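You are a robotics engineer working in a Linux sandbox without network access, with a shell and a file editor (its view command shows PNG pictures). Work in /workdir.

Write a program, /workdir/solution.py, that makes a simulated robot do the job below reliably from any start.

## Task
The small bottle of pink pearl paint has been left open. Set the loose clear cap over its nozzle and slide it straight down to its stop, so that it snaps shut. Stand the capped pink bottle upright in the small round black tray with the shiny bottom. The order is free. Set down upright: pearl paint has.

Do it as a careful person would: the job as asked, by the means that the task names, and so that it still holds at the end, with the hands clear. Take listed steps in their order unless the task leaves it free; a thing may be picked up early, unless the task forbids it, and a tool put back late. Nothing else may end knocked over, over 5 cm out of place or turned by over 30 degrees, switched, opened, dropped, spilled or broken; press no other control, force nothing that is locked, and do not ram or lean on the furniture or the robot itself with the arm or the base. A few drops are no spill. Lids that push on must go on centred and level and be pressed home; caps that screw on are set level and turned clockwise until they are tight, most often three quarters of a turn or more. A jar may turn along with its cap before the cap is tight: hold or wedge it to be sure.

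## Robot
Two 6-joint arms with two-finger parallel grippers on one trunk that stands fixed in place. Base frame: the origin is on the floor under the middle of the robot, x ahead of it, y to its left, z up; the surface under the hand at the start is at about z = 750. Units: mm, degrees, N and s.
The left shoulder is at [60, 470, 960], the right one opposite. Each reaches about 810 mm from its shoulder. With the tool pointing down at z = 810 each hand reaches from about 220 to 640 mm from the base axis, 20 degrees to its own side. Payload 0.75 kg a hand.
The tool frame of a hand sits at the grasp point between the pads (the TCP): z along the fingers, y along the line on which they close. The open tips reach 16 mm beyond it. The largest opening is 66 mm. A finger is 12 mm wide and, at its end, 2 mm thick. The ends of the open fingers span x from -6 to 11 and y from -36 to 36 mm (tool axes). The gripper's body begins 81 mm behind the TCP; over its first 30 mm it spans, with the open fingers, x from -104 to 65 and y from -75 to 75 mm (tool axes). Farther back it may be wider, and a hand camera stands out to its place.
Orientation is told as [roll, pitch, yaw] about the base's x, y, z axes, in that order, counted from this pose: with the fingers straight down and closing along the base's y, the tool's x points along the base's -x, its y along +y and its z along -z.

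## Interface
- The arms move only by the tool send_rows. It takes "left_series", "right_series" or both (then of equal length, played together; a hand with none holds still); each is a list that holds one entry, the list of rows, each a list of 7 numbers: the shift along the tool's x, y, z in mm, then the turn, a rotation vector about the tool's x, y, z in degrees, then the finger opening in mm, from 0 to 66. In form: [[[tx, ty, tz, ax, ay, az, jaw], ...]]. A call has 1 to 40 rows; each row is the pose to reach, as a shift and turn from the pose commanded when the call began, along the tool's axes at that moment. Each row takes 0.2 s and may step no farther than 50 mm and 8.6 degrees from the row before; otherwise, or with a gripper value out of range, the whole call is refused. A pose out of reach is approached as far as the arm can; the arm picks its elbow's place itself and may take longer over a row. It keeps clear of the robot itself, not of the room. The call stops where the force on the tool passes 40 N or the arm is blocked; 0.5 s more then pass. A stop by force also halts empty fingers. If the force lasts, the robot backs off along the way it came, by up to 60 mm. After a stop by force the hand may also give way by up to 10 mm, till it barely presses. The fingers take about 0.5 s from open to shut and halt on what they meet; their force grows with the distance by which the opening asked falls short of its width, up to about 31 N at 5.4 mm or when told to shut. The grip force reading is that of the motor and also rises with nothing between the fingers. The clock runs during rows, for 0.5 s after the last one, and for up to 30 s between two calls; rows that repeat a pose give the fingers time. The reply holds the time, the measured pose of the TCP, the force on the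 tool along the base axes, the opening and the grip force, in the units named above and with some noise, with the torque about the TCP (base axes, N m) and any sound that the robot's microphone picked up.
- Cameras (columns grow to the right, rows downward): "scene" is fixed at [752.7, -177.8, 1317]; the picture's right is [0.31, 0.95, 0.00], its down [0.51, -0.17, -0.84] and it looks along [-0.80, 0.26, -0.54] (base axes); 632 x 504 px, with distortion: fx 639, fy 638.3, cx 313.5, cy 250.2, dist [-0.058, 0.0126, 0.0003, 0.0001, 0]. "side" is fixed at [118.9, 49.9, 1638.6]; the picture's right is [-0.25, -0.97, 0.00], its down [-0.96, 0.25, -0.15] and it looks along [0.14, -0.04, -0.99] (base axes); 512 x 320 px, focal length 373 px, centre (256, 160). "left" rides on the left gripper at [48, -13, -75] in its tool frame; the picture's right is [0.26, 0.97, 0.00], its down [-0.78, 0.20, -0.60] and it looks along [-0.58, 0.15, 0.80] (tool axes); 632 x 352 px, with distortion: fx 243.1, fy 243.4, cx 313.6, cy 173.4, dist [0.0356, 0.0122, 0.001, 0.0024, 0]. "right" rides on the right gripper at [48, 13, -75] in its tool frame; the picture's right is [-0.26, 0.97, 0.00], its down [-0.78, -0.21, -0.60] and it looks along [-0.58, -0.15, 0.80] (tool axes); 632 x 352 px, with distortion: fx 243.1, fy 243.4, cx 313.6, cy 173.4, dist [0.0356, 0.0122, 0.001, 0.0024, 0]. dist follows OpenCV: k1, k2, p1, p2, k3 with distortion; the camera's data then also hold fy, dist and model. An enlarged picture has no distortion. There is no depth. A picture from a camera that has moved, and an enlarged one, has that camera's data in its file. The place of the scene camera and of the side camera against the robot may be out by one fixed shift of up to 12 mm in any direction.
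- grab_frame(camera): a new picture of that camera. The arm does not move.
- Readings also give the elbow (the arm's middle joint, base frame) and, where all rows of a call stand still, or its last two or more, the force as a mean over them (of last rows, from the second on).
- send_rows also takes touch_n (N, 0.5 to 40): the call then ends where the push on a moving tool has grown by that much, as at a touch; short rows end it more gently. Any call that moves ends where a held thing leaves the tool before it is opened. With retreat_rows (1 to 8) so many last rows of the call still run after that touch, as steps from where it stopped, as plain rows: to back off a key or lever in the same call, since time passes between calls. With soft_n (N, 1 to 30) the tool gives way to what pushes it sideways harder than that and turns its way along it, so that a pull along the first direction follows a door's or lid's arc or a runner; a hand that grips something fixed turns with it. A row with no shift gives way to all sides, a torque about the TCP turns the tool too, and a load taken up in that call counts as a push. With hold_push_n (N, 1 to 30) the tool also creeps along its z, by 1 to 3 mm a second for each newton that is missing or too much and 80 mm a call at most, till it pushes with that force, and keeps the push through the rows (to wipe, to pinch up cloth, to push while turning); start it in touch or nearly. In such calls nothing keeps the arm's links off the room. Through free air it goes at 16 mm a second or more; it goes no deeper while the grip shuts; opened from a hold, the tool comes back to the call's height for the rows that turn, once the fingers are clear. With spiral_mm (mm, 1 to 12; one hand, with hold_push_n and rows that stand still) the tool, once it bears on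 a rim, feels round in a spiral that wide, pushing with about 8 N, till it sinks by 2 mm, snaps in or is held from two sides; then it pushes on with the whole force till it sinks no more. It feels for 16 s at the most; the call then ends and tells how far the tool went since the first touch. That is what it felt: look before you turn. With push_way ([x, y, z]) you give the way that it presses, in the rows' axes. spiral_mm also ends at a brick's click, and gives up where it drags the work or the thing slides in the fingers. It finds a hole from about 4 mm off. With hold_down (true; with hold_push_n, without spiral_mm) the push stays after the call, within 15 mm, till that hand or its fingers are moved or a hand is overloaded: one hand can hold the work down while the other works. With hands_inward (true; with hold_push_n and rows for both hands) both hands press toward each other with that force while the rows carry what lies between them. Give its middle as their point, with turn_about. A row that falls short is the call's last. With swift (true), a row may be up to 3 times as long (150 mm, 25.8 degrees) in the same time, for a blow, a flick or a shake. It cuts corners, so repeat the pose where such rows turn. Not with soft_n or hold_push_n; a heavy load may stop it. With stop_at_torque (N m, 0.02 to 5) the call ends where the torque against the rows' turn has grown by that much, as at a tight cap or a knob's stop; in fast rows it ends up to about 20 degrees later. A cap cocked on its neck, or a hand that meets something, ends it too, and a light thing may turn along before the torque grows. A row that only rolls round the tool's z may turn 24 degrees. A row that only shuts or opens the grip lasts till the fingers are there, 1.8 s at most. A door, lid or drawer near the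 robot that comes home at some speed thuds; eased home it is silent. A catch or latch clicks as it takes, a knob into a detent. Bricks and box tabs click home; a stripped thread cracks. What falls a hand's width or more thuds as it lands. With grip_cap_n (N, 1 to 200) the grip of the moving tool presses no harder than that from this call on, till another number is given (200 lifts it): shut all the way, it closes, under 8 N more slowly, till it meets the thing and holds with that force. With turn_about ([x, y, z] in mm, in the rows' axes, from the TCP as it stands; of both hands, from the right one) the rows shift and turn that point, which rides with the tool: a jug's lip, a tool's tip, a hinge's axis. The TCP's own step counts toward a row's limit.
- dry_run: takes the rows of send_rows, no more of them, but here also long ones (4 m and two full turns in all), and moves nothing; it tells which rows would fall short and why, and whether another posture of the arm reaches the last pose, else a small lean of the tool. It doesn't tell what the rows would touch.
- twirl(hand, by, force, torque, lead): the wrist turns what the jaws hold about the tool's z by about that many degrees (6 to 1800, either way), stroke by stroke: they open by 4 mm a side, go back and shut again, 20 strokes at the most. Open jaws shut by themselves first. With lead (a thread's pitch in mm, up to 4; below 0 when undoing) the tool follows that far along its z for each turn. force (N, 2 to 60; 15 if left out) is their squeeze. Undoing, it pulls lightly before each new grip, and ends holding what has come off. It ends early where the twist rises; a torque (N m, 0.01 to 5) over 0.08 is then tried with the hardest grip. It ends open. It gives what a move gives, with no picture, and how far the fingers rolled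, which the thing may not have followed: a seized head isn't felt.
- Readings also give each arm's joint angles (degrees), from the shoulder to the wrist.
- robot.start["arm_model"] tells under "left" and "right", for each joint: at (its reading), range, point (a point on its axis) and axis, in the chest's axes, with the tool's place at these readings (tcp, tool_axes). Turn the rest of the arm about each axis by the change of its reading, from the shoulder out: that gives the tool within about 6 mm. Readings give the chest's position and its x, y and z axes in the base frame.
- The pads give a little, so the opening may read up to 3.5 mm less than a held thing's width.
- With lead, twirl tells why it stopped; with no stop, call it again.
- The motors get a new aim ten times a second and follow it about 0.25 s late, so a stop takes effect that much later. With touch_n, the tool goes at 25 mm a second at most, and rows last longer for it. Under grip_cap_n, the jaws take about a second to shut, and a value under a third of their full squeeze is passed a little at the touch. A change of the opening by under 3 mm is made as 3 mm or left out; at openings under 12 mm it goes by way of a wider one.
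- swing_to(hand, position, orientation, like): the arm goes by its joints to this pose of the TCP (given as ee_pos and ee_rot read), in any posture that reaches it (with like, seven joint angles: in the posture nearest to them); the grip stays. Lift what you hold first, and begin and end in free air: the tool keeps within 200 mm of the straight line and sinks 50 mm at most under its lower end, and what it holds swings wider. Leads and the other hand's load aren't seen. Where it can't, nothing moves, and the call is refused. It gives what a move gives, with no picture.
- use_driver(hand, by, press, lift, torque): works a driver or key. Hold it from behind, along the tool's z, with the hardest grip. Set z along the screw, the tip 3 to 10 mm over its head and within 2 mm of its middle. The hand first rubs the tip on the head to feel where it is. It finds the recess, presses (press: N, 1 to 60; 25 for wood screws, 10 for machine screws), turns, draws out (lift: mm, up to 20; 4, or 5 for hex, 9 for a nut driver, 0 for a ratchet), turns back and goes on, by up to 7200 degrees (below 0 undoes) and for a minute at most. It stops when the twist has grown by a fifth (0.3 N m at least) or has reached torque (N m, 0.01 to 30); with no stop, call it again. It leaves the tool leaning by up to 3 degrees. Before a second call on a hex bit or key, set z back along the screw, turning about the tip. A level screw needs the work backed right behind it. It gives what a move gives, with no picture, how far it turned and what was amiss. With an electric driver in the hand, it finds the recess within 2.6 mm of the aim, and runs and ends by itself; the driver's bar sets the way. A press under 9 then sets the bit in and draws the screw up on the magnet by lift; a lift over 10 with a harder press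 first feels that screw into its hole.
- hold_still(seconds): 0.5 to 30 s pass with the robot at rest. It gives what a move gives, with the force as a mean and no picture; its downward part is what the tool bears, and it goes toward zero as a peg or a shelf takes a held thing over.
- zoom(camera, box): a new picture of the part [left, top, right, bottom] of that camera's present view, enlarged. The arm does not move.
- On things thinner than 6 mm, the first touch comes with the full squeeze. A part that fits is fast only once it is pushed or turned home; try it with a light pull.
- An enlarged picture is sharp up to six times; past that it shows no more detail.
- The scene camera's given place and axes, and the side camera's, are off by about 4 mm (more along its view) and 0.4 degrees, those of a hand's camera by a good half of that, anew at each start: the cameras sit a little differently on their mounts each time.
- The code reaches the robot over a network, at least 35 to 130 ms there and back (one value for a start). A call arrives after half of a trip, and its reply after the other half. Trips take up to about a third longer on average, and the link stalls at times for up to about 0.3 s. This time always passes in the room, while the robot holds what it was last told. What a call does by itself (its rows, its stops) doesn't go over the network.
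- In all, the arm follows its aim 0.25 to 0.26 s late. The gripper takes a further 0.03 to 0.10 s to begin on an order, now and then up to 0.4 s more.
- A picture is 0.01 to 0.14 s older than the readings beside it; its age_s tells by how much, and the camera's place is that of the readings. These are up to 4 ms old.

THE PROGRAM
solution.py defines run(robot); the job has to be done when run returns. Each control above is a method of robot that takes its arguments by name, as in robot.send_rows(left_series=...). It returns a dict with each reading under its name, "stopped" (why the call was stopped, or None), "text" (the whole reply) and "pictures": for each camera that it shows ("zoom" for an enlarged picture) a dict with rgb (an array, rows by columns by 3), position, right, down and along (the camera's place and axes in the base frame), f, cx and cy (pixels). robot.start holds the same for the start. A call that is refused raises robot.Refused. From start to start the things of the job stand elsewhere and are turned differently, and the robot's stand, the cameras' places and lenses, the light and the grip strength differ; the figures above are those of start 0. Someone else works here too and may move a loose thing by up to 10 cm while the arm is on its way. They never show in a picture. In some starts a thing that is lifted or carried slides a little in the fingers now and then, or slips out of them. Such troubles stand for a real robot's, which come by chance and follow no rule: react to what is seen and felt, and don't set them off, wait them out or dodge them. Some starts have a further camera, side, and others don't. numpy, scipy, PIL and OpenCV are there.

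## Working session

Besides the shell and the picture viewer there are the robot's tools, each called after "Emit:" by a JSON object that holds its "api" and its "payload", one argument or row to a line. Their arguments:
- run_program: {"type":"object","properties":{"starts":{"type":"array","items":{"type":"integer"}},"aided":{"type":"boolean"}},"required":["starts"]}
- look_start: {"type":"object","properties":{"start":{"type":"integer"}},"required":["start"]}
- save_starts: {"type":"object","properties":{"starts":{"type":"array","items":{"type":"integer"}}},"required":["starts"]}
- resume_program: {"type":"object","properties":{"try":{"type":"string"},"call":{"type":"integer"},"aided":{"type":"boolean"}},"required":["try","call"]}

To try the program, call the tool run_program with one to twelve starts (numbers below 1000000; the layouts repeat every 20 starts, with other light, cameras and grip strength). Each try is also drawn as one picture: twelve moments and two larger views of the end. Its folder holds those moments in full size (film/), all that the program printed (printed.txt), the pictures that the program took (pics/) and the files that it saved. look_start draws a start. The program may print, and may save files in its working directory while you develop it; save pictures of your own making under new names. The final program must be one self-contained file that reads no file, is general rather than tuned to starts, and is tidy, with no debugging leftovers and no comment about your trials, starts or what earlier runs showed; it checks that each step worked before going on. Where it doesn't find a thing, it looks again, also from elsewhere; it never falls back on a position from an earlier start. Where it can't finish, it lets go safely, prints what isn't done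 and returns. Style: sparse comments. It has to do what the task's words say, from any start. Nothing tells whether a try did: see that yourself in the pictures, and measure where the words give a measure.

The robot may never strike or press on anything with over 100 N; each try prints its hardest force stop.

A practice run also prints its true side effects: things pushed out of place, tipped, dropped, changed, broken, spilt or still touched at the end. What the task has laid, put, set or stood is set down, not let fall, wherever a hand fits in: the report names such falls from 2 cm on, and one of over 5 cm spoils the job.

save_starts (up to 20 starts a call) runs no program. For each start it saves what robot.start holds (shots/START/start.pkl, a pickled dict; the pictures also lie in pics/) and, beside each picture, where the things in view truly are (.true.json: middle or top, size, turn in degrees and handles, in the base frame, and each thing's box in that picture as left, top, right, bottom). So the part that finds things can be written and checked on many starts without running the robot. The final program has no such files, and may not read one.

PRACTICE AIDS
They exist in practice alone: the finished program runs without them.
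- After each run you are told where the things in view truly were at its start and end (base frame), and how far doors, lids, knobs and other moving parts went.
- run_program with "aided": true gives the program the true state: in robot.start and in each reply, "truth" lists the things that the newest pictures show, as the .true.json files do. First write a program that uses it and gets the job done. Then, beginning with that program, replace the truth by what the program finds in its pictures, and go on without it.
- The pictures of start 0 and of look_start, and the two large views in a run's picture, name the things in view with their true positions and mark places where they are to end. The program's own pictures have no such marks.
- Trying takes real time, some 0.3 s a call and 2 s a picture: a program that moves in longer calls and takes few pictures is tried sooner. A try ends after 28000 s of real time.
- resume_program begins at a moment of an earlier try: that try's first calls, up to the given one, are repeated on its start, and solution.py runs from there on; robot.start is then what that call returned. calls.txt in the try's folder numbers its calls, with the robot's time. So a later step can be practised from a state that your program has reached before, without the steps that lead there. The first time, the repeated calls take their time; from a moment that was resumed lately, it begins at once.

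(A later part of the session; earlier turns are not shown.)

View /workdir/runs/017_start57/film.png

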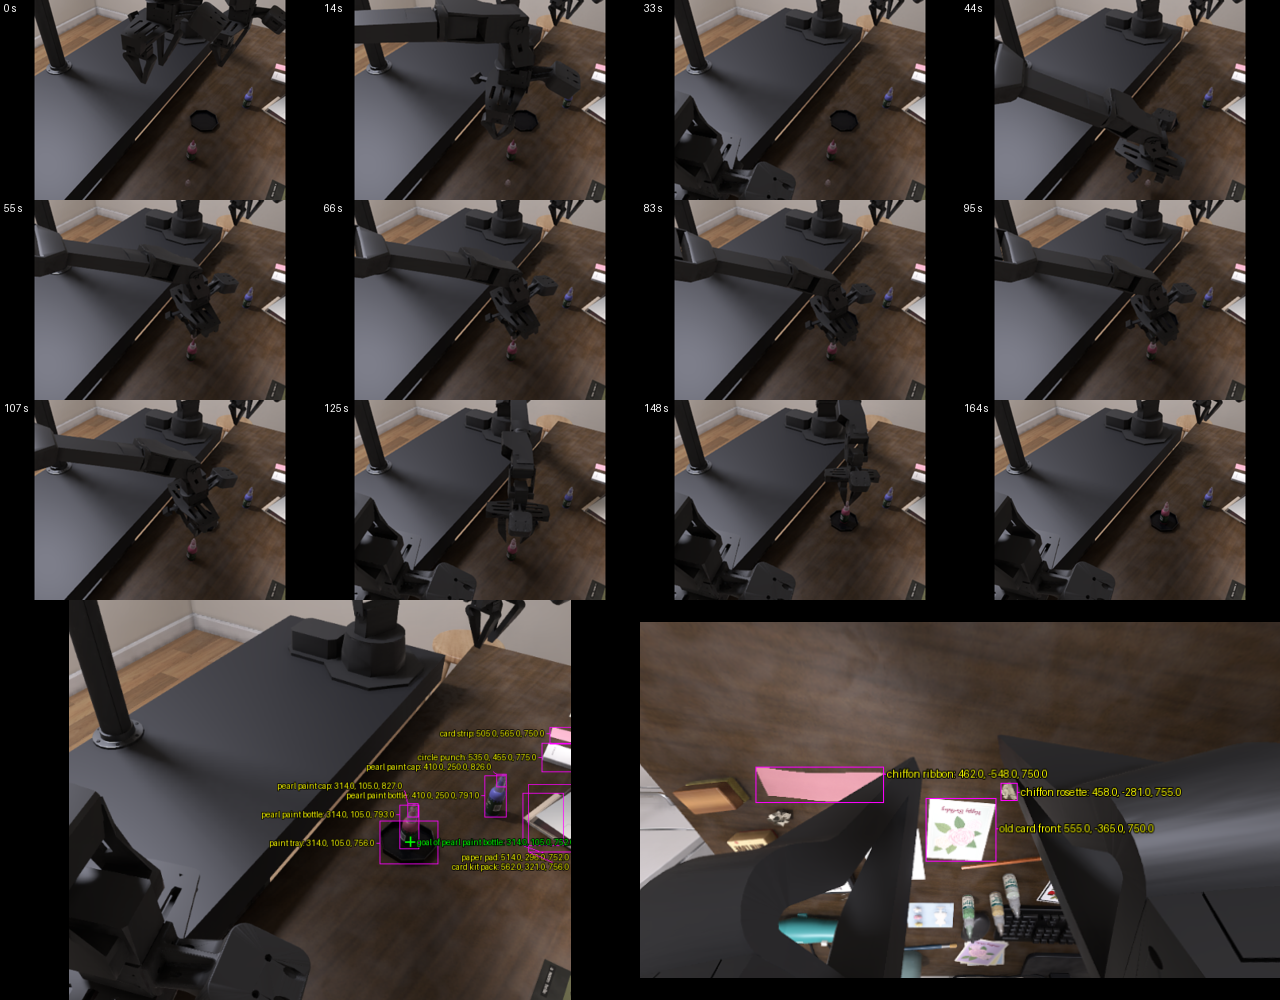

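Emit:
{"api": "run_program", "payload": {
  "starts": [60,61,62,63,64,65,66,67,68,69,70,71],
  "aided": true
}}

```text
start 60: the program ran to its end; ended at 150 s after 108 calls; force stops 0; side effects: none; picture: runs/018_start60/film.png
truly, at the start (base frame, mm): pearl paint bottle middle [239.0, -11.0, 791.0], turned -10.0 degrees; paint tray top [258.0, 97.0, 752.0], turned -97.0 degrees; pearl paint cap middle [360.0, 300.0, 826.0], turned -90.0 degrees; paint tray middle [258.0, 97.0, 756.0], turned -97.0 degrees; pearl paint bottle middle [360.0, 300.0, 791.0], turned -90.0 degrees; pearl paint cap middle [320.0, -70.0, 760.0], turned -90.0 degrees; chiffon rosette middle [416.0, -170.0, 755.0]; chiffon rosette middle [408.0, -231.0, 755.0]; left trim rosette middle [561.0, 149.0, 760.0]; paper pad middle [464.0, 346.0, 752.0], turned -110.0 degrees; middle trim rosette middle [571.0, 113.0, 761.0]; right trim rosette middle [583.0, 75.0, 762.0]; sunflower card middle [558.0, 1.0, 751.0], turned -92.0 degrees; card kit pack middle [512.0, 371.0, 756.0], turned -110.0 degrees; sealed kraft envelope middle [559.0, -11.0, 750.0], turned -92.0 degrees; front flap middle [622.0, 134.0, 760.0], turned to -0.0 degrees (shut 0.0, open 175.0)
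truly, at the end (base frame, mm): pearl paint bottle middle [259.0, 97.0, 793.0], turned 2.0 degrees; paint tray top [258.0, 97.0, 752.0], turned -97.0 degrees; pearl paint cap middle [360.0, 300.0, 826.0], turned -90.0 degrees; pearl paint bottle middle [360.0, 300.0, 791.0], turned -90.0 degrees; paper pad middle [464.0, 346.0, 752.0], turned -110.0 degrees; chiffon ribbon middle [412.0, -498.0, 750.0], its own corners [[384.0, -386.0, 750.0], [384.0, -608.0, 751.0], [434.0, -611.0, 750.0], [434.0, -388.0, 750.0]], 100% lying open; chiffon rosette middle [408.0, -231.0, 755.0]; card kit pack middle [512.0, 371.0, 756.0], turned -110.0 degrees; punch lever middle [518.0, 525.0, 806.0], turned to -0.0 degrees (shut 0.0, open 20.0); old card front middle [505.0, -315.0, 750.0], turned -94.0 degrees; pearl paint cap middle [259.0, 97.0, 827.0], turned -61.0 degrees; chiffon rosette middle [416.0, -170.0, 755.0]; circle punch middle [485.0, 505.0, 775.0], turned -90.0 degrees; crumpled paper scrap middle [469.0, -600.0, 761.0]; cream rosette middle [586.0, 373.0, 767.0]; card blank middle [570.0, -435.0, 750.0], turned -87.0 degrees
truly, parts that move: front flap turns from 0 (shut) to 175 (open) degrees: -0 at the start, -0 to -0 on the way, -0 at the end; punch lever turns from 0 (shut) to 20 (open) degrees: -0 at the start, -0 to -0 on the way, -0 at the end

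start 61: the program ran to its end; ended at 163 s after 118 calls; force stops 0; side effects: none; picture: runs/018_start61/film.png
truly, at the start (base frame, mm): pearl paint bottle middle [315.0, 58.0, 791.0], turned -3.0 degrees; paint tray top [411.0, 186.0, 752.0], turned -91.0 degrees; pearl paint cap middle [460.0, 300.0, 826.0], turned -90.0 degrees; pearl paint cap middle [420.0, -70.0, 760.0], turned -90.0 degrees; pearl paint bottle middle [460.0, 300.0, 791.0], turned -90.0 degrees; paint tray middle [411.0, 186.0, 756.0], turned -91.0 degrees; chiffon rosette middle [516.0, -170.0, 755.0]; chiffon rosette middle [508.0, -231.0, 755.0]; paper pad middle [564.0, 346.0, 752.0], turned -110.0 degrees; card kit pack middle [612.0, 371.0, 756.0], turned -110.0 degrees; sealed kraft envelope middle [659.0, -11.0, 750.0], turned -92.0 degrees; sunflower card middle [658.0, 1.0, 751.0], turned -92.0 degrees; left trim rosette middle [661.0, 149.0, 760.0]; old card front middle [605.0, -315.0, 750.0], turned -94.0 degrees; glitter glue cap middle [725.0, -205.0, 826.0], turned -102.0 degrees; middle trim rosette middle [671.0, 113.0, 761.0]
truly, at the end (base frame, mm): pearl paint bottle middle [412.0, 185.0, 793.0], turned 17.0 degrees; paint tray top [411.0, 186.0, 752.0], turned -91.0 degrees; pearl paint cap middle [460.0, 300.0, 826.0], turned -90.0 degrees; pearl paint bottle middle [460.0, 300.0, 791.0], turned -90.0 degrees; pearl paint cap middle [412.0, 185.0, 827.0], turned -53.0 degrees; paint tray middle [411.0, 186.0, 756.0], turned -91.0 degrees; chiffon ribbon middle [512.0, -498.0, 750.0], its own corners [[484.0, -386.0, 750.0], [484.0, -608.0, 751.0], [534.0, -611.0, 750.0], [534.0, -388.0, 750.0]], 100% lying open; chiffon rosette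 middle [508.0, -231.0, 755.0]; paper pad middle [564.0, 346.0, 752.0], turned -110.0 degrees; chiffon rosette middle [516.0, -170.0, 755.0]; card kit pack middle [612.0, 371.0, 756.0], turned -110.0 degrees; punch lever middle [618.0, 525.0, 806.0], turned to -0.0 degrees (shut 0.0, open 20.0); old card front middle [605.0, -315.0, 750.0], turned -94.0 degrees; circle punch middle [585.0, 505.0, 775.0], turned -90.0 degrees; crumpled paper scrap middle [569.0, -600.0, 761.0]; card strip middle [555.0, 615.0, 750.0], turned -86.0 degrees
truly, parts that move: punch lever turns from 0 (shut) to 20 (open) degrees: -0 at the start, -0 to -0 on the way, -0 at the end; punch ram slides from 0 (shut) to 16 (open) mm: -0 at the start, -0 to -0 on the way, -0 at the end; front flap turns from 0 (shut) to 175 (open) degrees: -0 at the start, -0 to -0 on the way, -0 at the end

start 62: the program ran to its end; ended at 158 s after 114 calls; force stops 0; side effects: none; picture: runs/018_start62/film.png
truly, at the start (base frame, mm): pearl paint bottle middle [305.0, -38.0, 791.0], turned -53.0 degrees; paint tray top [286.0, 198.0, 752.0], turned 91.0 degrees; chiffon rosette middle [417.0, -220.0, 755.0]; pearl paint cap middle [320.0, -120.0, 760.0], turned -90.0 degrees; pearl paint cap middle [360.0, 250.0, 826.0], turned -90.0 degrees; chiffon rosette middle [408.0, -281.0, 755.0]; pearl paint bottle middle [360.0, 250.0, 791.0], turned -90.0 degrees; glitter glue cap middle [625.0, -255.0, 826.0], turned -102.0 degrees; paint tray middle [286.0, 198.0, 756.0], turned 91.0 degrees; coloured pencil middle [578.0, -271.0, 753.0], turned -168.0 degrees; sealed kraft envelope middle [559.0, -61.0, 750.0], turned -92.0 degrees; old card front middle [505.0, -365.0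, 750.0], turned -94.0 degrees; sunflower card middle [558.0, -49.0, 751.0], turned -92.0 degrees; glitter glue bottle middle [625.0, -255.0, 791.0], turned -102.0 degrees; glitter glue cap middle [688.0, -275.0, 826.0], turned -102.0 degrees; paper pad middle [464.0, 296.0, 752.0], turned -109.0 degrees
truly, at the end (base frame, mm): pearl paint bottle middle [287.0, 197.0, 793.0], turned -39.0 degrees; paint tray top [286.0, 198.0, 752.0], turned 91.0 degrees; pearl paint cap middle [360.0, 250.0, 826.0], turned -90.0 degrees; pearl paint cap middle [287.0, 197.0, 827.0], turned -69.0 degrees; pearl paint bottle middle [360.0, 250.0, 791.0], turned -90.0 degrees; chiffon rosette middle [408.0, -281.0, 755.0]; punch lever middle [518.0, 475.0, 806.0], turned to -0.0 degrees (shut 0.0, open 20.0); paper pad middle [464.0, 296.0, 752.0], turned -109.0 degrees; paint tray middle [286.0, 198.0, 756.0], turned 91.0 degrees; chiffon rosette middle [417.0, -220.0, 755.0]; chiffon ribbon middle [412.0, -548.0, 750.0], its own corners [[384.0, -436.0, 750.0], [384.0, -658.0, 751.0], [434.0, -660.0, 750.0], [434.0, -438.0, 750.0]], 100% lying open; old card front middle [505.0, -365.0, 750.0], turned -94.0 degrees; card kit pack middle [512.0, 321.0, 756.0], turned -109.0 degrees; circle punch middle [485.0, 455.0, 775.0], turned -90.0 degrees; card strip middle [455.0, 565.0, 750.0], turned -86.0 degrees; cream rosette middle [586.0, 323.0, 767.0]
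truly, parts that move: punch lever turns from 0 (shut) to 20 (open) degrees: -0 at the start, -0 to -0 on the way, -0 at the end; front flap turns from 0 (shut) to 175 (open) degrees: -0 at the start, -0 to -0 on the way, -0 at the end

start 63: the program ran to its end; ended at 139 s after 106 calls; force stops 0; side effects: none; picture: runs/018_start63/film.png
truly, at the start (base frame, mm): pearl paint bottle middle [385.0, -145.0, 791.0], turned -87.0 degrees; paint tray top [415.0, -29.0, 752.0], turned 179.0 degrees; paint tray middle [415.0, -29.0, 756.0], turned 179.0 degrees; pearl paint cap middle [460.0, 250.0, 826.0], turned -90.0 degrees; pearl paint bottle middle [460.0, 250.0, 791.0], turned -90.0 degrees; pearl paint cap middle [420.0, -120.0, 760.0], turned -90.0 degrees; chiffon rosette middle [508.0, -281.0, 755.0]; chiffon rosette middle [516.0, -220.0, 755.0]; old card front middle [605.0, -365.0, 750.0], turned -94.0 degrees; paper pad middle [564.0, 296.0, 752.0], turned -110.0 degrees; left trim rosette middle [661.0, 99.0, 760.0]; middle trim rosette middle [671.0, 63.0, 761.0]; chiffon ribbon middle [512.0, -548.0, 750.0], its own corners [[484.0, -436.0, 750.0], [484.0, -658.0, 751.0], [534.0, -661.0, 750.0], [534.0, -438.0, 750.0]], 100% lying open; right trim rosette middle [683.0, 25.0, 762.0]; sunflower card middle [658.0, -49.0, 751.0], turned -92.0 degrees; sealed kraft envelope middle [659.0, -61.0, 750.0], turned -92.0 degrees
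truly, at the end (base frame, mm): pearl paint bottle middle [415.0, -29.0, 793.0], turned -81.0 degrees; paint tray top [415.0, -29.0, 752.0], turned 179.0 degrees; pearl paint cap middle [460.0, 250.0, 826.0], turned -90.0 degrees; pearl paint bottle middle [460.0, 250.0, 791.0], turned -90.0 degrees; chiffon rosette middle [508.0, -281.0, 755.0]; chiffon rosette middle [516.0, -220.0, 755.0]; chiffon ribbon middle [512.0, -548.0, 750.0], its own corners [[484.0, -436.0, 750.0], [484.0, -658.0, 751.0], [534.0, -661.0, 750.0], [534.0, -438.0, 750.0]], 100% lying open; paper pad middle [564.0, 296.0, 752.0], turned -110.0 degrees; punch lever middle [618.0, 475.0, 806.0], turned to -0.0 degrees (shut 0.0, open 20.0); punch ram middle [615.0, 475.0, 786.0], slid to -0.0 (shut 0.0, open 16.0); old card front middle [605.0, -365.0, 750.0], turned -94.0 degrees; circle punch middle [585.0, 455.0, 775.0], turned -90.0 degrees; card kit pack middle [612.0, 321.0, 756.0], turned -110.0 degrees; card strip middle [555.0, 565.0, 750.0], turned -86.0 degrees; pearl paint cap middle [415.0, -29.0, 827.0], turned -98.0 degrees; paint tray middle [415.0, -29.0, 756.0], turned 179.0 degrees
truly, parts that move: punch lever turns from 0 (shut) to 20 (open) degrees: -0 at the start, -0 to -0 on the way, -0 at the end; punch ram slides from 0 (shut) to 16 (open) mm: -0 at the start, -0 to -0 on the way, -0 at the end; front flap turns from 0 (shut) to 175 (open) degrees: -0 at the start, -0 to -0 on the way, -0 at the end

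start 64: the program ran to its end; ended at 150 s after 108 calls; force stops 0; side effects: none; picture: runs/018_start64/film.png
truly, at the start (base frame, mm): pearl paint bottle middle [237.0, 45.0, 791.0], turned 125.0 degrees; paint tray top [263.0, 162.0, 752.0], turned 19.0 degrees; pearl paint cap middle [360.0, 250.0, 826.0], turned -90.0 degrees; pearl paint bottle middle [360.0, 250.0, 791.0], turned -90.0 degrees; pearl paint cap middle [320.0, -120.0, 760.0], turned -90.0 degrees; paint tray middle [263.0, 162.0, 756.0], turned 19.0 degrees; paper pad middle [464.0, 296.0, 752.0], turned -109.0 degrees; chiffon rosette middle [417.0, -220.0, 755.0]; chiffon rosette middle [408.0, -281.0, 755.0]; card kit pack middle [512.0, 321.0, 756.0], turned -109.0 degrees; left trim rosette middle [561.0, 99.0, 760.0]; middle trim rosette middle [571.0, 63.0, 761.0]; chipboard tag middle [610.0, 227.0, 756.0], turned -90.0 degrees; blush rosette middle [622.0, 290.0, 786.0]; cream rosette middle [586.0, 323.0, 767.0]; powder jar lid middle [628.0, 280.0, 776.0], turned -90.0 degrees
truly, at the end (base frame, mm): pearl paint bottle middle [259.0, 154.0, 793.0], turned 141.0 degrees; paint tray top [263.0, 162.0, 752.0], turned 19.0 degrees; pearl paint cap middle [360.0, 250.0, 826.0], turned -90.0 degrees; pearl paint bottle middle [360.0, 250.0, 791.0], turned -90.0 degrees; chiffon rosette middle [408.0, -281.0, 755.0]; pearl paint cap middle [259.0, 154.0, 827.0], turned -56.0 degrees; punch lever middle [518.0, 475.0, 806.0], turned to -0.0 degrees (shut 0.0, open 20.0); paper pad middle [464.0, 296.0, 752.0], turned -109.0 degrees; chiffon rosette middle [417.0, -220.0, 755.0]; chiffon ribbon middle [412.0, -548.0, 750.0], its own corners [[384.0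, -436.0, 750.0], [384.0, -658.0, 751.0], [434.0, -660.0, 750.0], [434.0, -438.0, 750.0]], 100% lying open; old card front middle [505.0, -365.0, 750.0], turned -94.0 degrees; card kit pack middle [512.0, 321.0, 756.0], turned -109.0 degrees; circle punch middle [485.0, 455.0, 775.0], turned -90.0 degrees; paint tray middle [263.0, 162.0, 756.0], turned 19.0 degrees; card strip middle [455.0, 565.0, 750.0], turned -86.0 degrees; cream rosette middle [586.0, 323.0, 767.0]
truly, parts that move: punch lever turns from 0 (shut) to 20 (open) degrees: -0 at the start, -0 to -0 on the way, -0 at the end

start 65: the program crashed; ended at 118 s after 83 calls; force stops 0; side effects: none; picture: runs/018_start65/film.png
truly, at the start (base frame, mm): pearl paint bottle middle [322.0, -58.0, 791.0], turned -75.0 degrees; paint tray top [319.0, 186.0, 752.0], turned -58.0 degrees; pearl paint cap middle [410.0, 250.0, 826.0], turned -90.0 degrees; paint tray middle [319.0, 186.0, 756.0], turned -58.0 degrees; pearl paint bottle middle [410.0, 250.0, 791.0], turned -90.0 degrees; pearl paint cap middle [370.0, -120.0, 760.0], turned -90.0 degrees; paper pad middle [514.0, 296.0, 752.0], turned -109.0 degrees; chiffon rosette middle [467.0, -220.0, 755.0]; left trim rosette middle [611.0, 99.0, 760.0]; chiffon rosette middle [458.0, -281.0, 755.0]; middle trim rosette middle [621.0, 63.0, 761.0]; card kit pack middle [562.0, 321.0, 756.0], turned -109.0 degrees; right trim rosette middle [633.0, 26.0, 762.0]; sunflower card middle [608.0, -49.0, 751.0], turned -92.0 degrees; sealed kraft envelope middle [609.0, -61.0, 750.0], turned -92.0 degrees; front flap middle [672.0, 84.0, 760.0], turned to -0.0 degrees (shut 0.0, open 175.0)
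truly, at the end (base frame, mm): pearl paint bottle middle [317.0, -48.0, 791.0], turned -80.0 degrees; paint tray top [319.0, 186.0, 752.0], turned -58.0 degrees; pearl paint cap middle [317.0, -48.0, 826.0], turned -127.0 degrees; chiffon rosette middle [467.0, -220.0, 755.0]; paint tray middle [319.0, 186.0, 756.0], turned -58.0 degrees; chiffon rosette middle [458.0, -281.0, 755.0]; sunflower card middle [608.0, -49.0, 751.0], turned -92.0 degrees; sealed kraft envelope middle [609.0, -61.0, 750.0], turned -92.0 degrees; pearl paint cap middle [410.0, 250.0, 826.0], turned -90.0 degrees; pearl paint bottle middle [410.0, 250.0, 791.0], turned -90.0 degrees; chiffon ribbon middle [462.0, -548.0, 750.0], its own corners [[434.0, -436.0, 750.0], [434.0, -658.0, 751.0], [484.0, -660.0, 750.0], [484.0, -438.0, 750.0]], 100% lying open; right trim rosette middle [633.0, 26.0, 762.0]; middle trim rosette middle [621.0, 63.0, 761.0]; left trim rosette middle [611.0, 99.0, 760.0]; old card front middle [555.0, -365.0, 750.0], turned -94.0 degrees; front flap middle [672.0, 84.0, 760.0], turned to -0.0 degrees (shut 0.0, open 175.0)
truly, parts that move: front flap turns from 0 (shut) to 175 (open) degrees: -0 at the start, -0 to -0 on the way, -0 at the end; punch lever turns from 0 (shut) to 20 (open) degrees: -0 at the start, -0 to -0 on the way, -0 at the end
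Traceback (most recent call last):
  File "solution.py", line 1046, in run
    _run(_R)
    ~~~~^^^^
  File "solution.py", line 970, in run
    if job.advance():
       ~~~~~~~~~~~^^
  File "solution.py", line 959, in advance
    self.deliver(bottle, self.find(TRAY))
    ~~~~~~~~~~~~^^^^^^^^^^^^^^^^^^^^^^^^^
  File "solution.py", line 1034, in g
    return f(self, *a, **k)
  File "solution.py", line 941, in deliver
    hand.go(hand.pose()[0] + 26 * UP, step=8)
    ~~~~~~~^^^^^^^^^^^^^^^^^^^^^^^^^^^^^^^^^^
  File "solution.py", line 1023, in _go2
    _go(self, p, R, step, load)
    ~~~^^^^^^^^^^^^^^^^^^^^^^^^
  File "solution.py", line 514, in go
    self.send([self.arm.forward(q)[:2] for q in [*commands, commands[-1]]])
    ~~~~~~~~~^^^^^^^^^^^^^^^^^^^^^^^^^^^^^^^^^^^^^^^^^^^^^^^^^^^^^^^^^^^^^^
  File "solution.py", line 491, in send
    self.check_stop()
    ~~~~~~~~~~~~~~~^^
  File "solution.py", line 476, in check_stop
    raise Setback(f'the {self.name} arm was stopped: {self.reading["stopped"]}')
<run_path>.Setback: the left arm was stopped: stopped in row 5 (left hand): the held thing left the tool; the commanded pose is now the measured one

start 66: the program ran to its end; ended at 137 s after 103 calls; force stops 0; side effects: none; picture: runs/018_start66/film.png
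truly, at the start (base frame, mm): pearl paint bottle middle [379.0, -130.0, 791.0], turned 170.0 degrees; paint tray top [385.0, 12.0, 752.0], turned -94.0 degrees; pearl paint cap middle [370.0, -170.0, 760.0], turned -90.0 degrees; pearl paint cap middle [410.0, 200.0, 826.0], turned -90.0 degrees; chiffon rosette middle [466.0, -270.0, 755.0]; paint tray middle [385.0, 12.0, 756.0], turned -94.0 degrees; chiffon rosette middle [458.0, -331.0, 755.0]; pearl paint bottle middle [410.0, 200.0, 791.0], turned -90.0 degrees; old card front middle [555.0, -415.0, 750.0], turned -94.0 degrees; glitter glue cap middle [675.0, -305.0, 826.0], turned -102.0 degrees; coloured pencil middle [628.0, -321.0, 753.0], turned -168.0 degrees; sealed kraft envelope middle [609.0, -111.0, 750.0], turned -92.0 degrees; sunflower card middle [608.0, -99.0, 751.0], turned -92.0 degrees; glitter glue bottle middle [675.0, -305.0, 791.0], turned -102.0 degrees; paper pad middle [514.0, 246.0, 752.0], turned -110.0 degrees; left trim rosette middle [611.0, 49.0, 760.0]
truly, at the end (base frame, mm): pearl paint bottle middle [385.0, 14.0, 793.0], turned 179.0 degrees; paint tray top [385.0, 12.0, 752.0], turned -94.0 degrees; pearl paint cap middle [410.0, 200.0, 826.0], turned -90.0 degrees; chiffon rosette middle [458.0, -331.0, 755.0]; pearl paint bottle middle [410.0, 200.0, 791.0], turned -90.0 degrees; chiffon rosette middle [466.0, -270.0, 755.0]; punch lever middle [568.0, 425.0, 806.0], turned to -0.0 degrees (shut 0.0, open 20.0); punch ram middle [565.0, 425.0, 786.0], slid to -0.0 (shut 0.0, open 16.0); card strip middle [505.0, 515.0, 750.0], turned -86.0 degrees; paper pad middle [514.0, 246.0, 752.0], turned -110.0 degrees; circle punch middle [535.0, 405.0, 775.0], turned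 -90.0 degrees; old card front middle [555.0, -415.0, 750.0], turned -94.0 degrees; chiffon ribbon middle [462.0, -598.0, 750.0], its own corners [[434.0, -486.0, 750.0], [434.0, -708.0, 751.0], [484.0, -711.0, 750.0], [484.0, -488.0, 750.0]], 100% lying open; card kit pack middle [562.0, 271.0, 756.0], turned -110.0 degrees; coloured pencil middle [628.0, -321.0, 753.0], turned -168.0 degrees; pearl paint cap middle [385.0, 14.0, 827.0], turned -124.0 degrees
truly, parts that move: punch lever turns from 0 (shut) to 20 (open) degrees: -0 at the start, -0 to -0 on the way, -0 at the end; punch ram slides from 0 (shut) to 16 (open) mm: -0 at the start, -0 to -0 on the way, -0 at the end; front flap turns from 0 (shut) to 175 (open) degrees: -0 at the start, -0 to -0 on the way, -0 at the end

start 67: the program crashed; ended at 128 s after 92 calls; force stops 0; side effects: paint pink tipped; picture: runs/018_start67/film.png
truly, at the start (base frame, mm): pearl paint bottle middle [332.0, -155.0, 791.0], turned -144.0 degrees; paint tray top [402.0, 21.0, 752.0], turned -24.0 degrees; pearl paint cap middle [410.0, 200.0, 826.0], turned -90.0 degrees; paint tray middle [402.0, 21.0, 756.0], turned -24.0 degrees; pearl paint bottle middle [410.0, 200.0, 791.0], turned -90.0 degrees; pearl paint cap middle [370.0, -170.0, 760.0], turned -90.0 degrees; left trim rosette middle [611.0, 49.0, 760.0]; chiffon rosette middle [466.0, -270.0, 755.0]; middle trim rosette middle [621.0, 13.0, 761.0]; chiffon rosette middle [458.0, -331.0, 755.0]; paper pad middle [514.0, 246.0, 752.0], turned -110.0 degrees; right trim rosette middle [633.0, -25.0, 762.0]; sunflower card middle [608.0, -99.0, 751.0], turned -92.0 degrees; sealed kraft envelope middle [609.0, -111.0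, 750.0], turned -92.0 degrees; front flap middle [672.0, 34.0, 760.0], turned to -0.0 degrees (shut 0.0, open 175.0); rose card middle [675.0, 28.0, 758.0], turned -74.0 degrees
truly, at the end (base frame, mm): pearl paint bottle middle [288.0, -196.0, 763.0], turned 135.0 degrees; paint tray top [402.0, 21.0, 752.0], turned -24.0 degrees; pearl paint cap middle [264.0, -220.0, 763.0], turned 135.0 degrees; chiffon rosette middle [466.0, -270.0, 755.0]; paint tray middle [402.0, 21.0, 756.0], turned -24.0 degrees; chiffon rosette middle [458.0, -331.0, 755.0]; pearl paint cap middle [410.0, 200.0, 826.0], turned -90.0 degrees; sealed kraft envelope middle [609.0, -111.0, 750.0], turned -92.0 degrees; sunflower card middle [608.0, -99.0, 751.0], turned -92.0 degrees; pearl paint bottle middle [410.0, 200.0, 791.0], turned -90.0 degrees; punch lever middle [568.0, 425.0, 806.0], turned to -0.0 degrees (shut 0.0, open 20.0); right trim rosette middle [633.0, -25.0, 762.0]; punch ram middle [565.0, 425.0, 786.0], slid to -0.0 (shut 0.0, open 16.0); middle trim rosette middle [621.0, 13.0, 761.0]; card strip middle [505.0, 515.0, 750.0], turned -86.0 degrees; paper pad middle [514.0, 246.0, 752.0], turned -110.0 degrees
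truly, parts that move: front flap turns from 0 (shut) to 175 (open) degrees: -0 at the start, -0 to -0 on the way, -0 at the end; punch lever turns from 0 (shut) to 20 (open) degrees: -0 at the start, -0 to -0 on the way, -0 at the end; punch ram slides from 0 (shut) to 16 (open) mm: -0 at the start, -0 to -0 on the way, -0 at the end
Traceback (most recent call last):
  File "solution.py", line 1046, in run
    _run(_R)
    ~~~~^^^^
  File "solution.py", line 970, in run
    if job.advance():
       ~~~~~~~~~~~^^
  File "solution.py", line 959, in advance
    self.deliver(bottle, self.find(TRAY))
    ~~~~~~~~~~~~^^^^^^^^^^^^^^^^^^^^^^^^^
  File "solution.py", line 1034, in g
    return f(self, *a, **k)
  File "solution.py", line 941, in deliver
    hand.go(hand.pose()[0] + 26 * UP, step=8)
    ~~~~~~~^^^^^^^^^^^^^^^^^^^^^^^^^^^^^^^^^^
  File "solution.py", line 1023, in _go2
    _go(self, p, R, step, load)
    ~~~^^^^^^^^^^^^^^^^^^^^^^^^
  File "solution.py", line 514, in go
    self.send([self.arm.forward(q)[:2] for q in [*commands, commands[-1]]])
    ~~~~~~~~~^^^^^^^^^^^^^^^^^^^^^^^^^^^^^^^^^^^^^^^^^^^^^^^^^^^^^^^^^^^^^^
  File "solution.py", line 491, in send
    self.check_stop()
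    ~~~~~~~~~~~~~~~^^
  File "solution.py", line 476, in check_stop
    raise Setback(f'the {self.name} arm was stopped: {self.reading["stopped"]}')
<run_path>.Setback: the right arm was stopped: stopped in row 5 (right hand): the held thing left the tool; the commanded pose is now the measured one

start 68: the program crashed; ended at 79 s after 60 calls; force stops 0; side effects: paint pink/cap is still touched; picture: runs/018_start68/film.png
truly, at the start (base frame, mm): pearl paint bottle middle [274.0, -131.0, 791.0], turned 14.0 degrees; paint tray top [322.0, 66.0, 752.0], turned 20.0 degrees; paint tray middle [322.0, 66.0, 756.0], turned 20.0 degrees; pearl paint cap middle [320.0, -120.0, 760.0], turned -90.0 degrees; pearl paint cap middle [360.0, 250.0, 826.0], turned -90.0 degrees; pearl paint bottle middle [360.0, 250.0, 791.0], turned -90.0 degrees; chiffon rosette middle [408.0, -281.0, 755.0]; middle trim rosette middle [571.0, 63.0, 761.0]; left trim rosette middle [561.0, 99.0, 760.0]; chiffon rosette middle [417.0, -220.0, 755.0]; right trim rosette middle [583.0, 26.0, 762.0]; sunflower card middle [558.0, -49.0, 751.0], turned -92.0 degrees; sealed kraft envelope middle [559.0, -61.0, 750.0], turned -92.0 degrees; glitter glue cap middle [625.0, -255.0, 826.0], turned -102.0 degrees; old card front middle [505.0, -365.0, 750.0], turned -94.0 degrees; front flap middle [622.0, 84.0, 760.0], turned to -0.0 degrees (shut 0.0, open 175.0)
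truly, at the end (base frame, mm): pearl paint bottle middle [274.0, -131.0, 791.0], turned 14.0 degrees; paint tray top [322.0, 66.0, 752.0], turned 20.0 degrees; pearl paint cap middle [288.0, -125.0, 851.0], turned 110.0 degrees; chiffon rosette middle [417.0, -220.0, 755.0]; paint tray middle [322.0, 66.0, 756.0], turned 20.0 degrees; chiffon rosette middle [408.0, -281.0, 755.0]; pearl paint cap middle [360.0, 250.0, 826.0], turned -90.0 degrees; pearl paint bottle middle [360.0, 250.0, 791.0], turned -90.0 degrees; sealed kraft envelope middle [559.0, -61.0, 750.0], turned -92.0 degrees; sunflower card middle [558.0, -49.0, 751.0], turned -92.0 degrees; paper pad middle [464.0, 296.0, 752.0], turned -109.0 degrees; punch lever middle [518.0, 475.0, 806.0], turned to -0.0 degrees (shut 0.0, open 20.0); punch ram middle [515.0, 475.0, 786.0], slid to -0.0 (shut 0.0, open 16.0); card kit pack middle [512.0, 321.0, 756.0], turned -109.0 degrees; circle punch middle [485.0, 455.0, 775.0], turned -90.0 degrees; right trim rosette middle [583.0, 26.0, 762.0]
truly, parts that move: front flap turns from 0 (shut) to 175 (open) degrees: -0 at the start, -0 to -0 on the way, -0 at the end; punch lever turns from 0 (shut) to 20 (open) degrees: -0 at the start, -0 to -0 on the way, -0 at the end; punch ram slides from 0 (shut) to 16 (open) mm: -0 at the start, -0 to -0 on the way, -0 at the end
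Traceback (most recent call last):
  File "solution.py", line 1046, in run
    _run(_R)
    ~~~~^^^^
  File "solution.py", line 970, in run
    if job.advance():
       ~~~~~~~~~~~^^
  File "solution.py", line 957, in advance
    self.cap_bottle(self.find(CAP), bottle)
    ~~~~~~~~~~~~~~~^^^^^^^^^^^^^^^^^^^^^^^^
  File "solution.py", line 1034, in g
    return f(self, *a, **k)
  File "solution.py", line 899, in cap_bottle
    self.slide_on(hand, held, bottle, R)
    ~~~~~~~~~~~~~^^^^^^^^^^^^^^^^^^^^^^^
  File "solution.py", line 1034, in g
    return f(self, *a, **k)
  File "solution.py", line 910, in slide_on
    raise Setback('the bottle is lost from sight')
<run_path>.Setback: the bottle is lost from sight

start 69: the program crashed; ended at 121 s after 86 calls; force stops 0; side effects: paint pink tipped; picture: runs/018_start69/film.png
truly, at the start (base frame, mm): pearl paint bottle middle [360.0, -37.0, 791.0], turned -49.0 degrees; paint tray top [389.0, 102.0, 752.0], turned -54.0 degrees; pearl paint cap middle [410.0, 200.0, 826.0], turned -90.0 degrees; pearl paint bottle middle [410.0, 200.0, 791.0], turned -90.0 degrees; paint tray middle [389.0, 102.0, 756.0], turned -54.0 degrees; pearl paint cap middle [370.0, -170.0, 760.0], turned -90.0 degrees; paper pad middle [514.0, 246.0, 752.0], turned -110.0 degrees; chiffon rosette middle [466.0, -270.0, 755.0]; left trim rosette middle [611.0, 49.0, 760.0]; card kit pack middle [562.0, 271.0, 756.0], turned -110.0 degrees; chiffon rosette middle [458.0, -331.0, 755.0]; middle trim rosette middle [621.0, 13.0, 761.0]; right trim rosette middle [633.0, -25.0, 762.0]; chipboard tag middle [660.0, 176.0, 756.0], turned -90.0 degrees; cream rosette middle [636.0, 273.0, 767.0]; front flap middle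 [672.0, 34.0, 760.0], turned to -0.0 degrees (shut 0.0, open 175.0)
truly, at the end (base frame, mm): pearl paint bottle middle [559.0, -33.0, 763.0], turned -22.0 degrees; paint tray top [389.0, 102.0, 752.0], turned -54.0 degrees; paint tray middle [389.0, 102.0, 756.0], turned -54.0 degrees; pearl paint cap middle [410.0, 200.0, 826.0], turned -90.0 degrees; pearl paint bottle middle [410.0, 200.0, 791.0], turned -90.0 degrees; pearl paint cap middle [546.0, -65.0, 763.0], turned 158.0 degrees; paper pad middle [514.0, 246.0, 752.0], turned -110.0 degrees; left trim rosette middle [611.0, 49.0, 760.0]; middle trim rosette middle [621.0, 13.0, 761.0]; right trim rosette middle [633.0, -25.0, 762.0]; card kit pack middle [562.0, 271.0, 756.0], turned -110.0 degrees; chiffon rosette middle [458.0, -331.0, 755.0]; sunflower card middle [609.0, -100.0, 751.0], turned -91.0 degrees; front flap middle [672.0, 34.0, 760.0], turned to -0.0 degrees (shut 0.0, open 175.0); sealed kraft envelope middle [609.0, -111.0, 750.0], turned -92.0 degrees; chipboard tag middle [660.0, 176.0, 756.0], turned -90.0 degrees
truly, parts that move: front flap turns from 0 (shut) to 175 (open) degrees: -0 at the start, -0 to -0 on the way, -0 at the end; punch lever turns from 0 (shut) to 20 (open) degrees: -0 at the start, -0 to -0 on the way, -0 at the end; punch ram slides from 0 (shut) to 16 (open) mm: -0 at the start, -0 to -0 on the way, -0 at the end
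Traceback (most recent call last):
  File "solution.py", line 1046, in run
    _run(_R)
    ~~~~^^^^
  File "solution.py", line 970, in run
    if job.advance():
       ~~~~~~~~~~~^^
  File "solution.py", line 959, in advance
    self.deliver(bottle, self.find(TRAY))
    ~~~~~~~~~~~~^^^^^^^^^^^^^^^^^^^^^^^^^
  File "solution.py", line 1034, in g
    return f(self, *a, **k)
  File "solution.py", line 944, in deliver
    hand.go(*self.hold_over(hand, held, at_height(tray.foot, TABLE + 26), R), step=10)
    ~~~~~~~^^^^^^^^^^^^^^^^^^^^^^^^^^^^^^^^^^^^^^^^^^^^^^^^^^^^^^^^^^^^^^^^^^^^^^^^^^^
  File "solution.py", line 1023, in _go2
    _go(self, p, R, step, load)
    ~~~^^^^^^^^^^^^^^^^^^^^^^^^
  File "solution.py", line 514, in go
    self.send([self.arm.forward(q)[:2] for q in [*commands, commands[-1]]])
    ~~~~~~~~~^^^^^^^^^^^^^^^^^^^^^^^^^^^^^^^^^^^^^^^^^^^^^^^^^^^^^^^^^^^^^^
  File "solution.py", line 491, in send
    self.check_stop()
    ~~~~~~~~~~~~~~~^^
  File "solution.py", line 476, in check_stop
    raise Setback(f'the {self.name} arm was stopped: {self.reading["stopped"]}')
<run_path>.Setback: the left arm was stopped: stopped in row 12 (left hand): the held thing left the tool; the commanded pose is now the measured one

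start 70: the program crashed; ended at 125 s after 86 calls; force stops 0; side effects: none; picture: runs/018_start70/film.png
truly, at the start (base frame, mm): pearl paint bottle middle [375.0, -5.0, 791.0], turned -109.0 degrees; paint tray top [392.0, 192.0, 752.0], turned -18.0 degrees; pearl paint cap middle [460.0, 300.0, 826.0], turned -90.0 degrees; paint tray middle [392.0, 192.0, 756.0], turned -18.0 degrees; pearl paint bottle middle [460.0, 300.0, 791.0], turned -90.0 degrees; pearl paint cap middle [420.0, -70.0, 760.0], turned -90.0 degrees; paper pad middle [564.0, 346.0, 752.0], turned -109.0 degrees; left trim rosette middle [661.0, 149.0, 760.0]; middle trim rosette middle [671.0, 113.0, 761.0]; card kit pack middle [612.0, 371.0, 756.0], turned -109.0 degrees; right trim rosette middle [683.0, 76.0, 762.0]; sunflower card middle [658.0, 1.0, 751.0], turned -92.0 degrees; sealed kraft envelope middle [659.0, -11.0, 750.0], turned -92.0 degrees; front flap middle [722.0, 134.0, 760.0], turned to -0.0 degrees (shut 0.0, open 175.0); chiffon rosette middle [517.0, -170.0, 755.0]; chipboard tag middle [710.0, 277.0, 756.0], turned -90.0 degrees
truly, at the end (base frame, mm): pearl paint bottle middle [375.0, 28.0, 791.0], turned -165.0 degrees; paint tray top [392.0, 192.0, 752.0], turned -18.0 degrees; pearl paint cap middle [375.0, 28.0, 826.0], turned 147.0 degrees; paint tray middle [392.0, 192.0, 756.0], turned -18.0 degrees; pearl paint bottle middle [460.0, 300.0, 791.0], turned -90.0 degrees; chiffon rosette middle [517.0, -170.0, 755.0]; sunflower card middle [658.0, 1.0, 751.0], turned -92.0 degrees; sealed kraft envelope middle [659.0, -11.0, 750.0], turned -92.0 degrees; middle trim rosette middle [671.0, 113.0, 761.0]; left trim rosette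 middle [661.0, 149.0, 760.0]; right trim rosette middle [683.0, 76.0, 762.0]; chiffon rosette middle [508.0, -231.0, 755.0]; chiffon ribbon middle [512.0, -498.0, 750.0], its own corners [[484.0, -386.0, 750.0], [484.0, -608.0, 751.0], [534.0, -610.0, 750.0], [534.0, -388.0, 750.0]], 100% lying open; paper pad middle [564.0, 346.0, 752.0], turned -109.0 degrees; front flap middle [722.0, 134.0, 760.0], turned to -0.0 degrees (shut 0.0, open 175.0); old card front middle [605.0, -315.0, 750.0], turned -94.0 degrees
truly, parts that move: front flap turns from 0 (shut) to 175 (open) degrees: -0 at the start, -0 to -0 on the way, -0 at the end; punch lever turns from 0 (shut) to 20 (open) degrees: -0 at the start, -0 to -0 on the way, -0 at the end
Traceback (most recent call last):
  File "solution.py", line 1046, in run
    _run(_R)
    ~~~~^^^^
  File "solution.py", line 970, in run
    if job.advance():
       ~~~~~~~~~~~^^
  File "solution.py", line 959, in advance
    self.deliver(bottle, self.find(TRAY))
    ~~~~~~~~~~~~^^^^^^^^^^^^^^^^^^^^^^^^^
  File "solution.py", line 1034, in g
    return f(self, *a, **k)
  File "solution.py", line 944, in deliver
    hand.go(*self.hold_over(hand, held, at_height(tray.foot, TABLE + 26), R), step=10)
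    ~~~~~~~^^^^^^^^^^^^^^^^^^^^^^^^^^^^^^^^^^^^^^^^^^^^^^^^^^^^^^^^^^^^^^^^^^^^^^^^^^^
  File "solution.py", line 1023, in _go2
    _go(self, p, R, step, load)
    ~~~^^^^^^^^^^^^^^^^^^^^^^^^
  File "solution.py", line 514, in go
    self.send([self.arm.forward(q)[:2] for q in [*commands, commands[-1]]])
    ~~~~~~~~~^^^^^^^^^^^^^^^^^^^^^^^^^^^^^^^^^^^^^^^^^^^^^^^^^^^^^^^^^^^^^^
  File "solution.py", line 491, in send
    self.check_stop()
    ~~~~~~~~~~~~~~~^^
  File "solution.py", line 476, in check_stop
    raise Setback(f'the {self.name} arm was stopped: {self.reading["stopped"]}')
<run_path>.Setback: the left arm was stopped: stopped in row 6 (left hand): the held thing left the tool; the commanded pose is now the measured one

start 71: the program ran to its end; ended at 148 s after 118 calls; force stops 0; side effects: none; picture: runs/018_start71/film.png
truly, at the start (base frame, mm): pearl paint bottle middle [407.0, -114.0, 791.0], turned 27.0 degrees; paint tray top [325.0, 58.0, 752.0], turned 176.0 degrees; pearl paint cap middle [460.0, 200.0, 826.0], turned -90.0 degrees; paint tray middle [325.0, 58.0, 756.0], turned 176.0 degrees; pearl paint bottle middle [460.0, 200.0, 791.0], turned -90.0 degrees; chiffon rosette middle [508.0, -331.0, 755.0]; chiffon rosette middle [516.0, -270.0, 755.0]; old card front middle [605.0, -415.0, 750.0], turned -94.0 degrees; pearl paint cap middle [420.0, -170.0, 760.0], turned -90.0 degrees; glitter glue cap middle [725.0, -305.0, 826.0], turned -102.0 degrees; paper pad middle [564.0, 246.0, 752.0], turned -110.0 degrees; chiffon ribbon middle [512.0, -598.0, 750.0], its own corners [[484.0, -486.0, 750.0], [484.0, -708.0, 751.0], [534.0, -711.0, 750.0], [534.0, -488.0, 750.0]], 100% lying open; coloured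 pencil middle [678.0, -321.0, 753.0], turned -168.0 degrees; glitter glue bottle middle [725.0, -305.0, 791.0], turned -102.0 degrees; card blank middle [670.0, -535.0, 750.0], turned -87.0 degrees; left trim rosette middle [661.0, 49.0, 760.0]
truly, at the end (base frame, mm): pearl paint bottle middle [326.0, 59.0, 793.0], turned 45.0 degrees; paint tray top [325.0, 58.0, 752.0], turned 176.0 degrees; pearl paint cap middle [460.0, 200.0, 826.0], turned -90.0 degrees; chiffon rosette middle [508.0, -331.0, 755.0]; pearl paint bottle middle [460.0, 200.0, 791.0], turned -90.0 degrees; chiffon rosette middle [516.0, -270.0, 755.0]; pearl paint cap middle [326.0, 59.0, 827.0], turned -131.0 degrees; punch lever middle [618.0, 425.0, 806.0], turned to -0.0 degrees (shut 0.0, open 20.0); card strip middle [555.0, 515.0, 750.0], turned -86.0 degrees; paper pad middle [564.0, 246.0, 752.0], turned -110.0 degrees; circle punch middle [585.0, 405.0, 775.0], turned -90.0 degrees; chiffon ribbon middle [512.0, -598.0, 750.0], its own corners [[484.0, -486.0, 750.0], [484.0, -708.0, 751.0], [534.0, -711.0, 750.0], [534.0, -488.0, 750.0]], 100% lying open; old card front middle [605.0, -415.0, 750.0], turned -94.0 degrees; paint tray middle [325.0, 58.0, 756.0], turned 176.0 degrees; card kit pack middle [612.0, 271.0, 756.0], turned -110.0 degrees
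truly, parts that move: punch lever turns from 0 (shut) to 20 (open) degrees: -0 at the start, -0 to -0 on the way, -0 at the end; front flap turns from 0 (shut) to 175 (open) degrees: -0 at the start, -0 to -0 on the way, -0 at the end; punch ram slides from 0 (shut) to 16 (open) mm: -0 at the start, -0 to -0 on the way, -0 at the end
```

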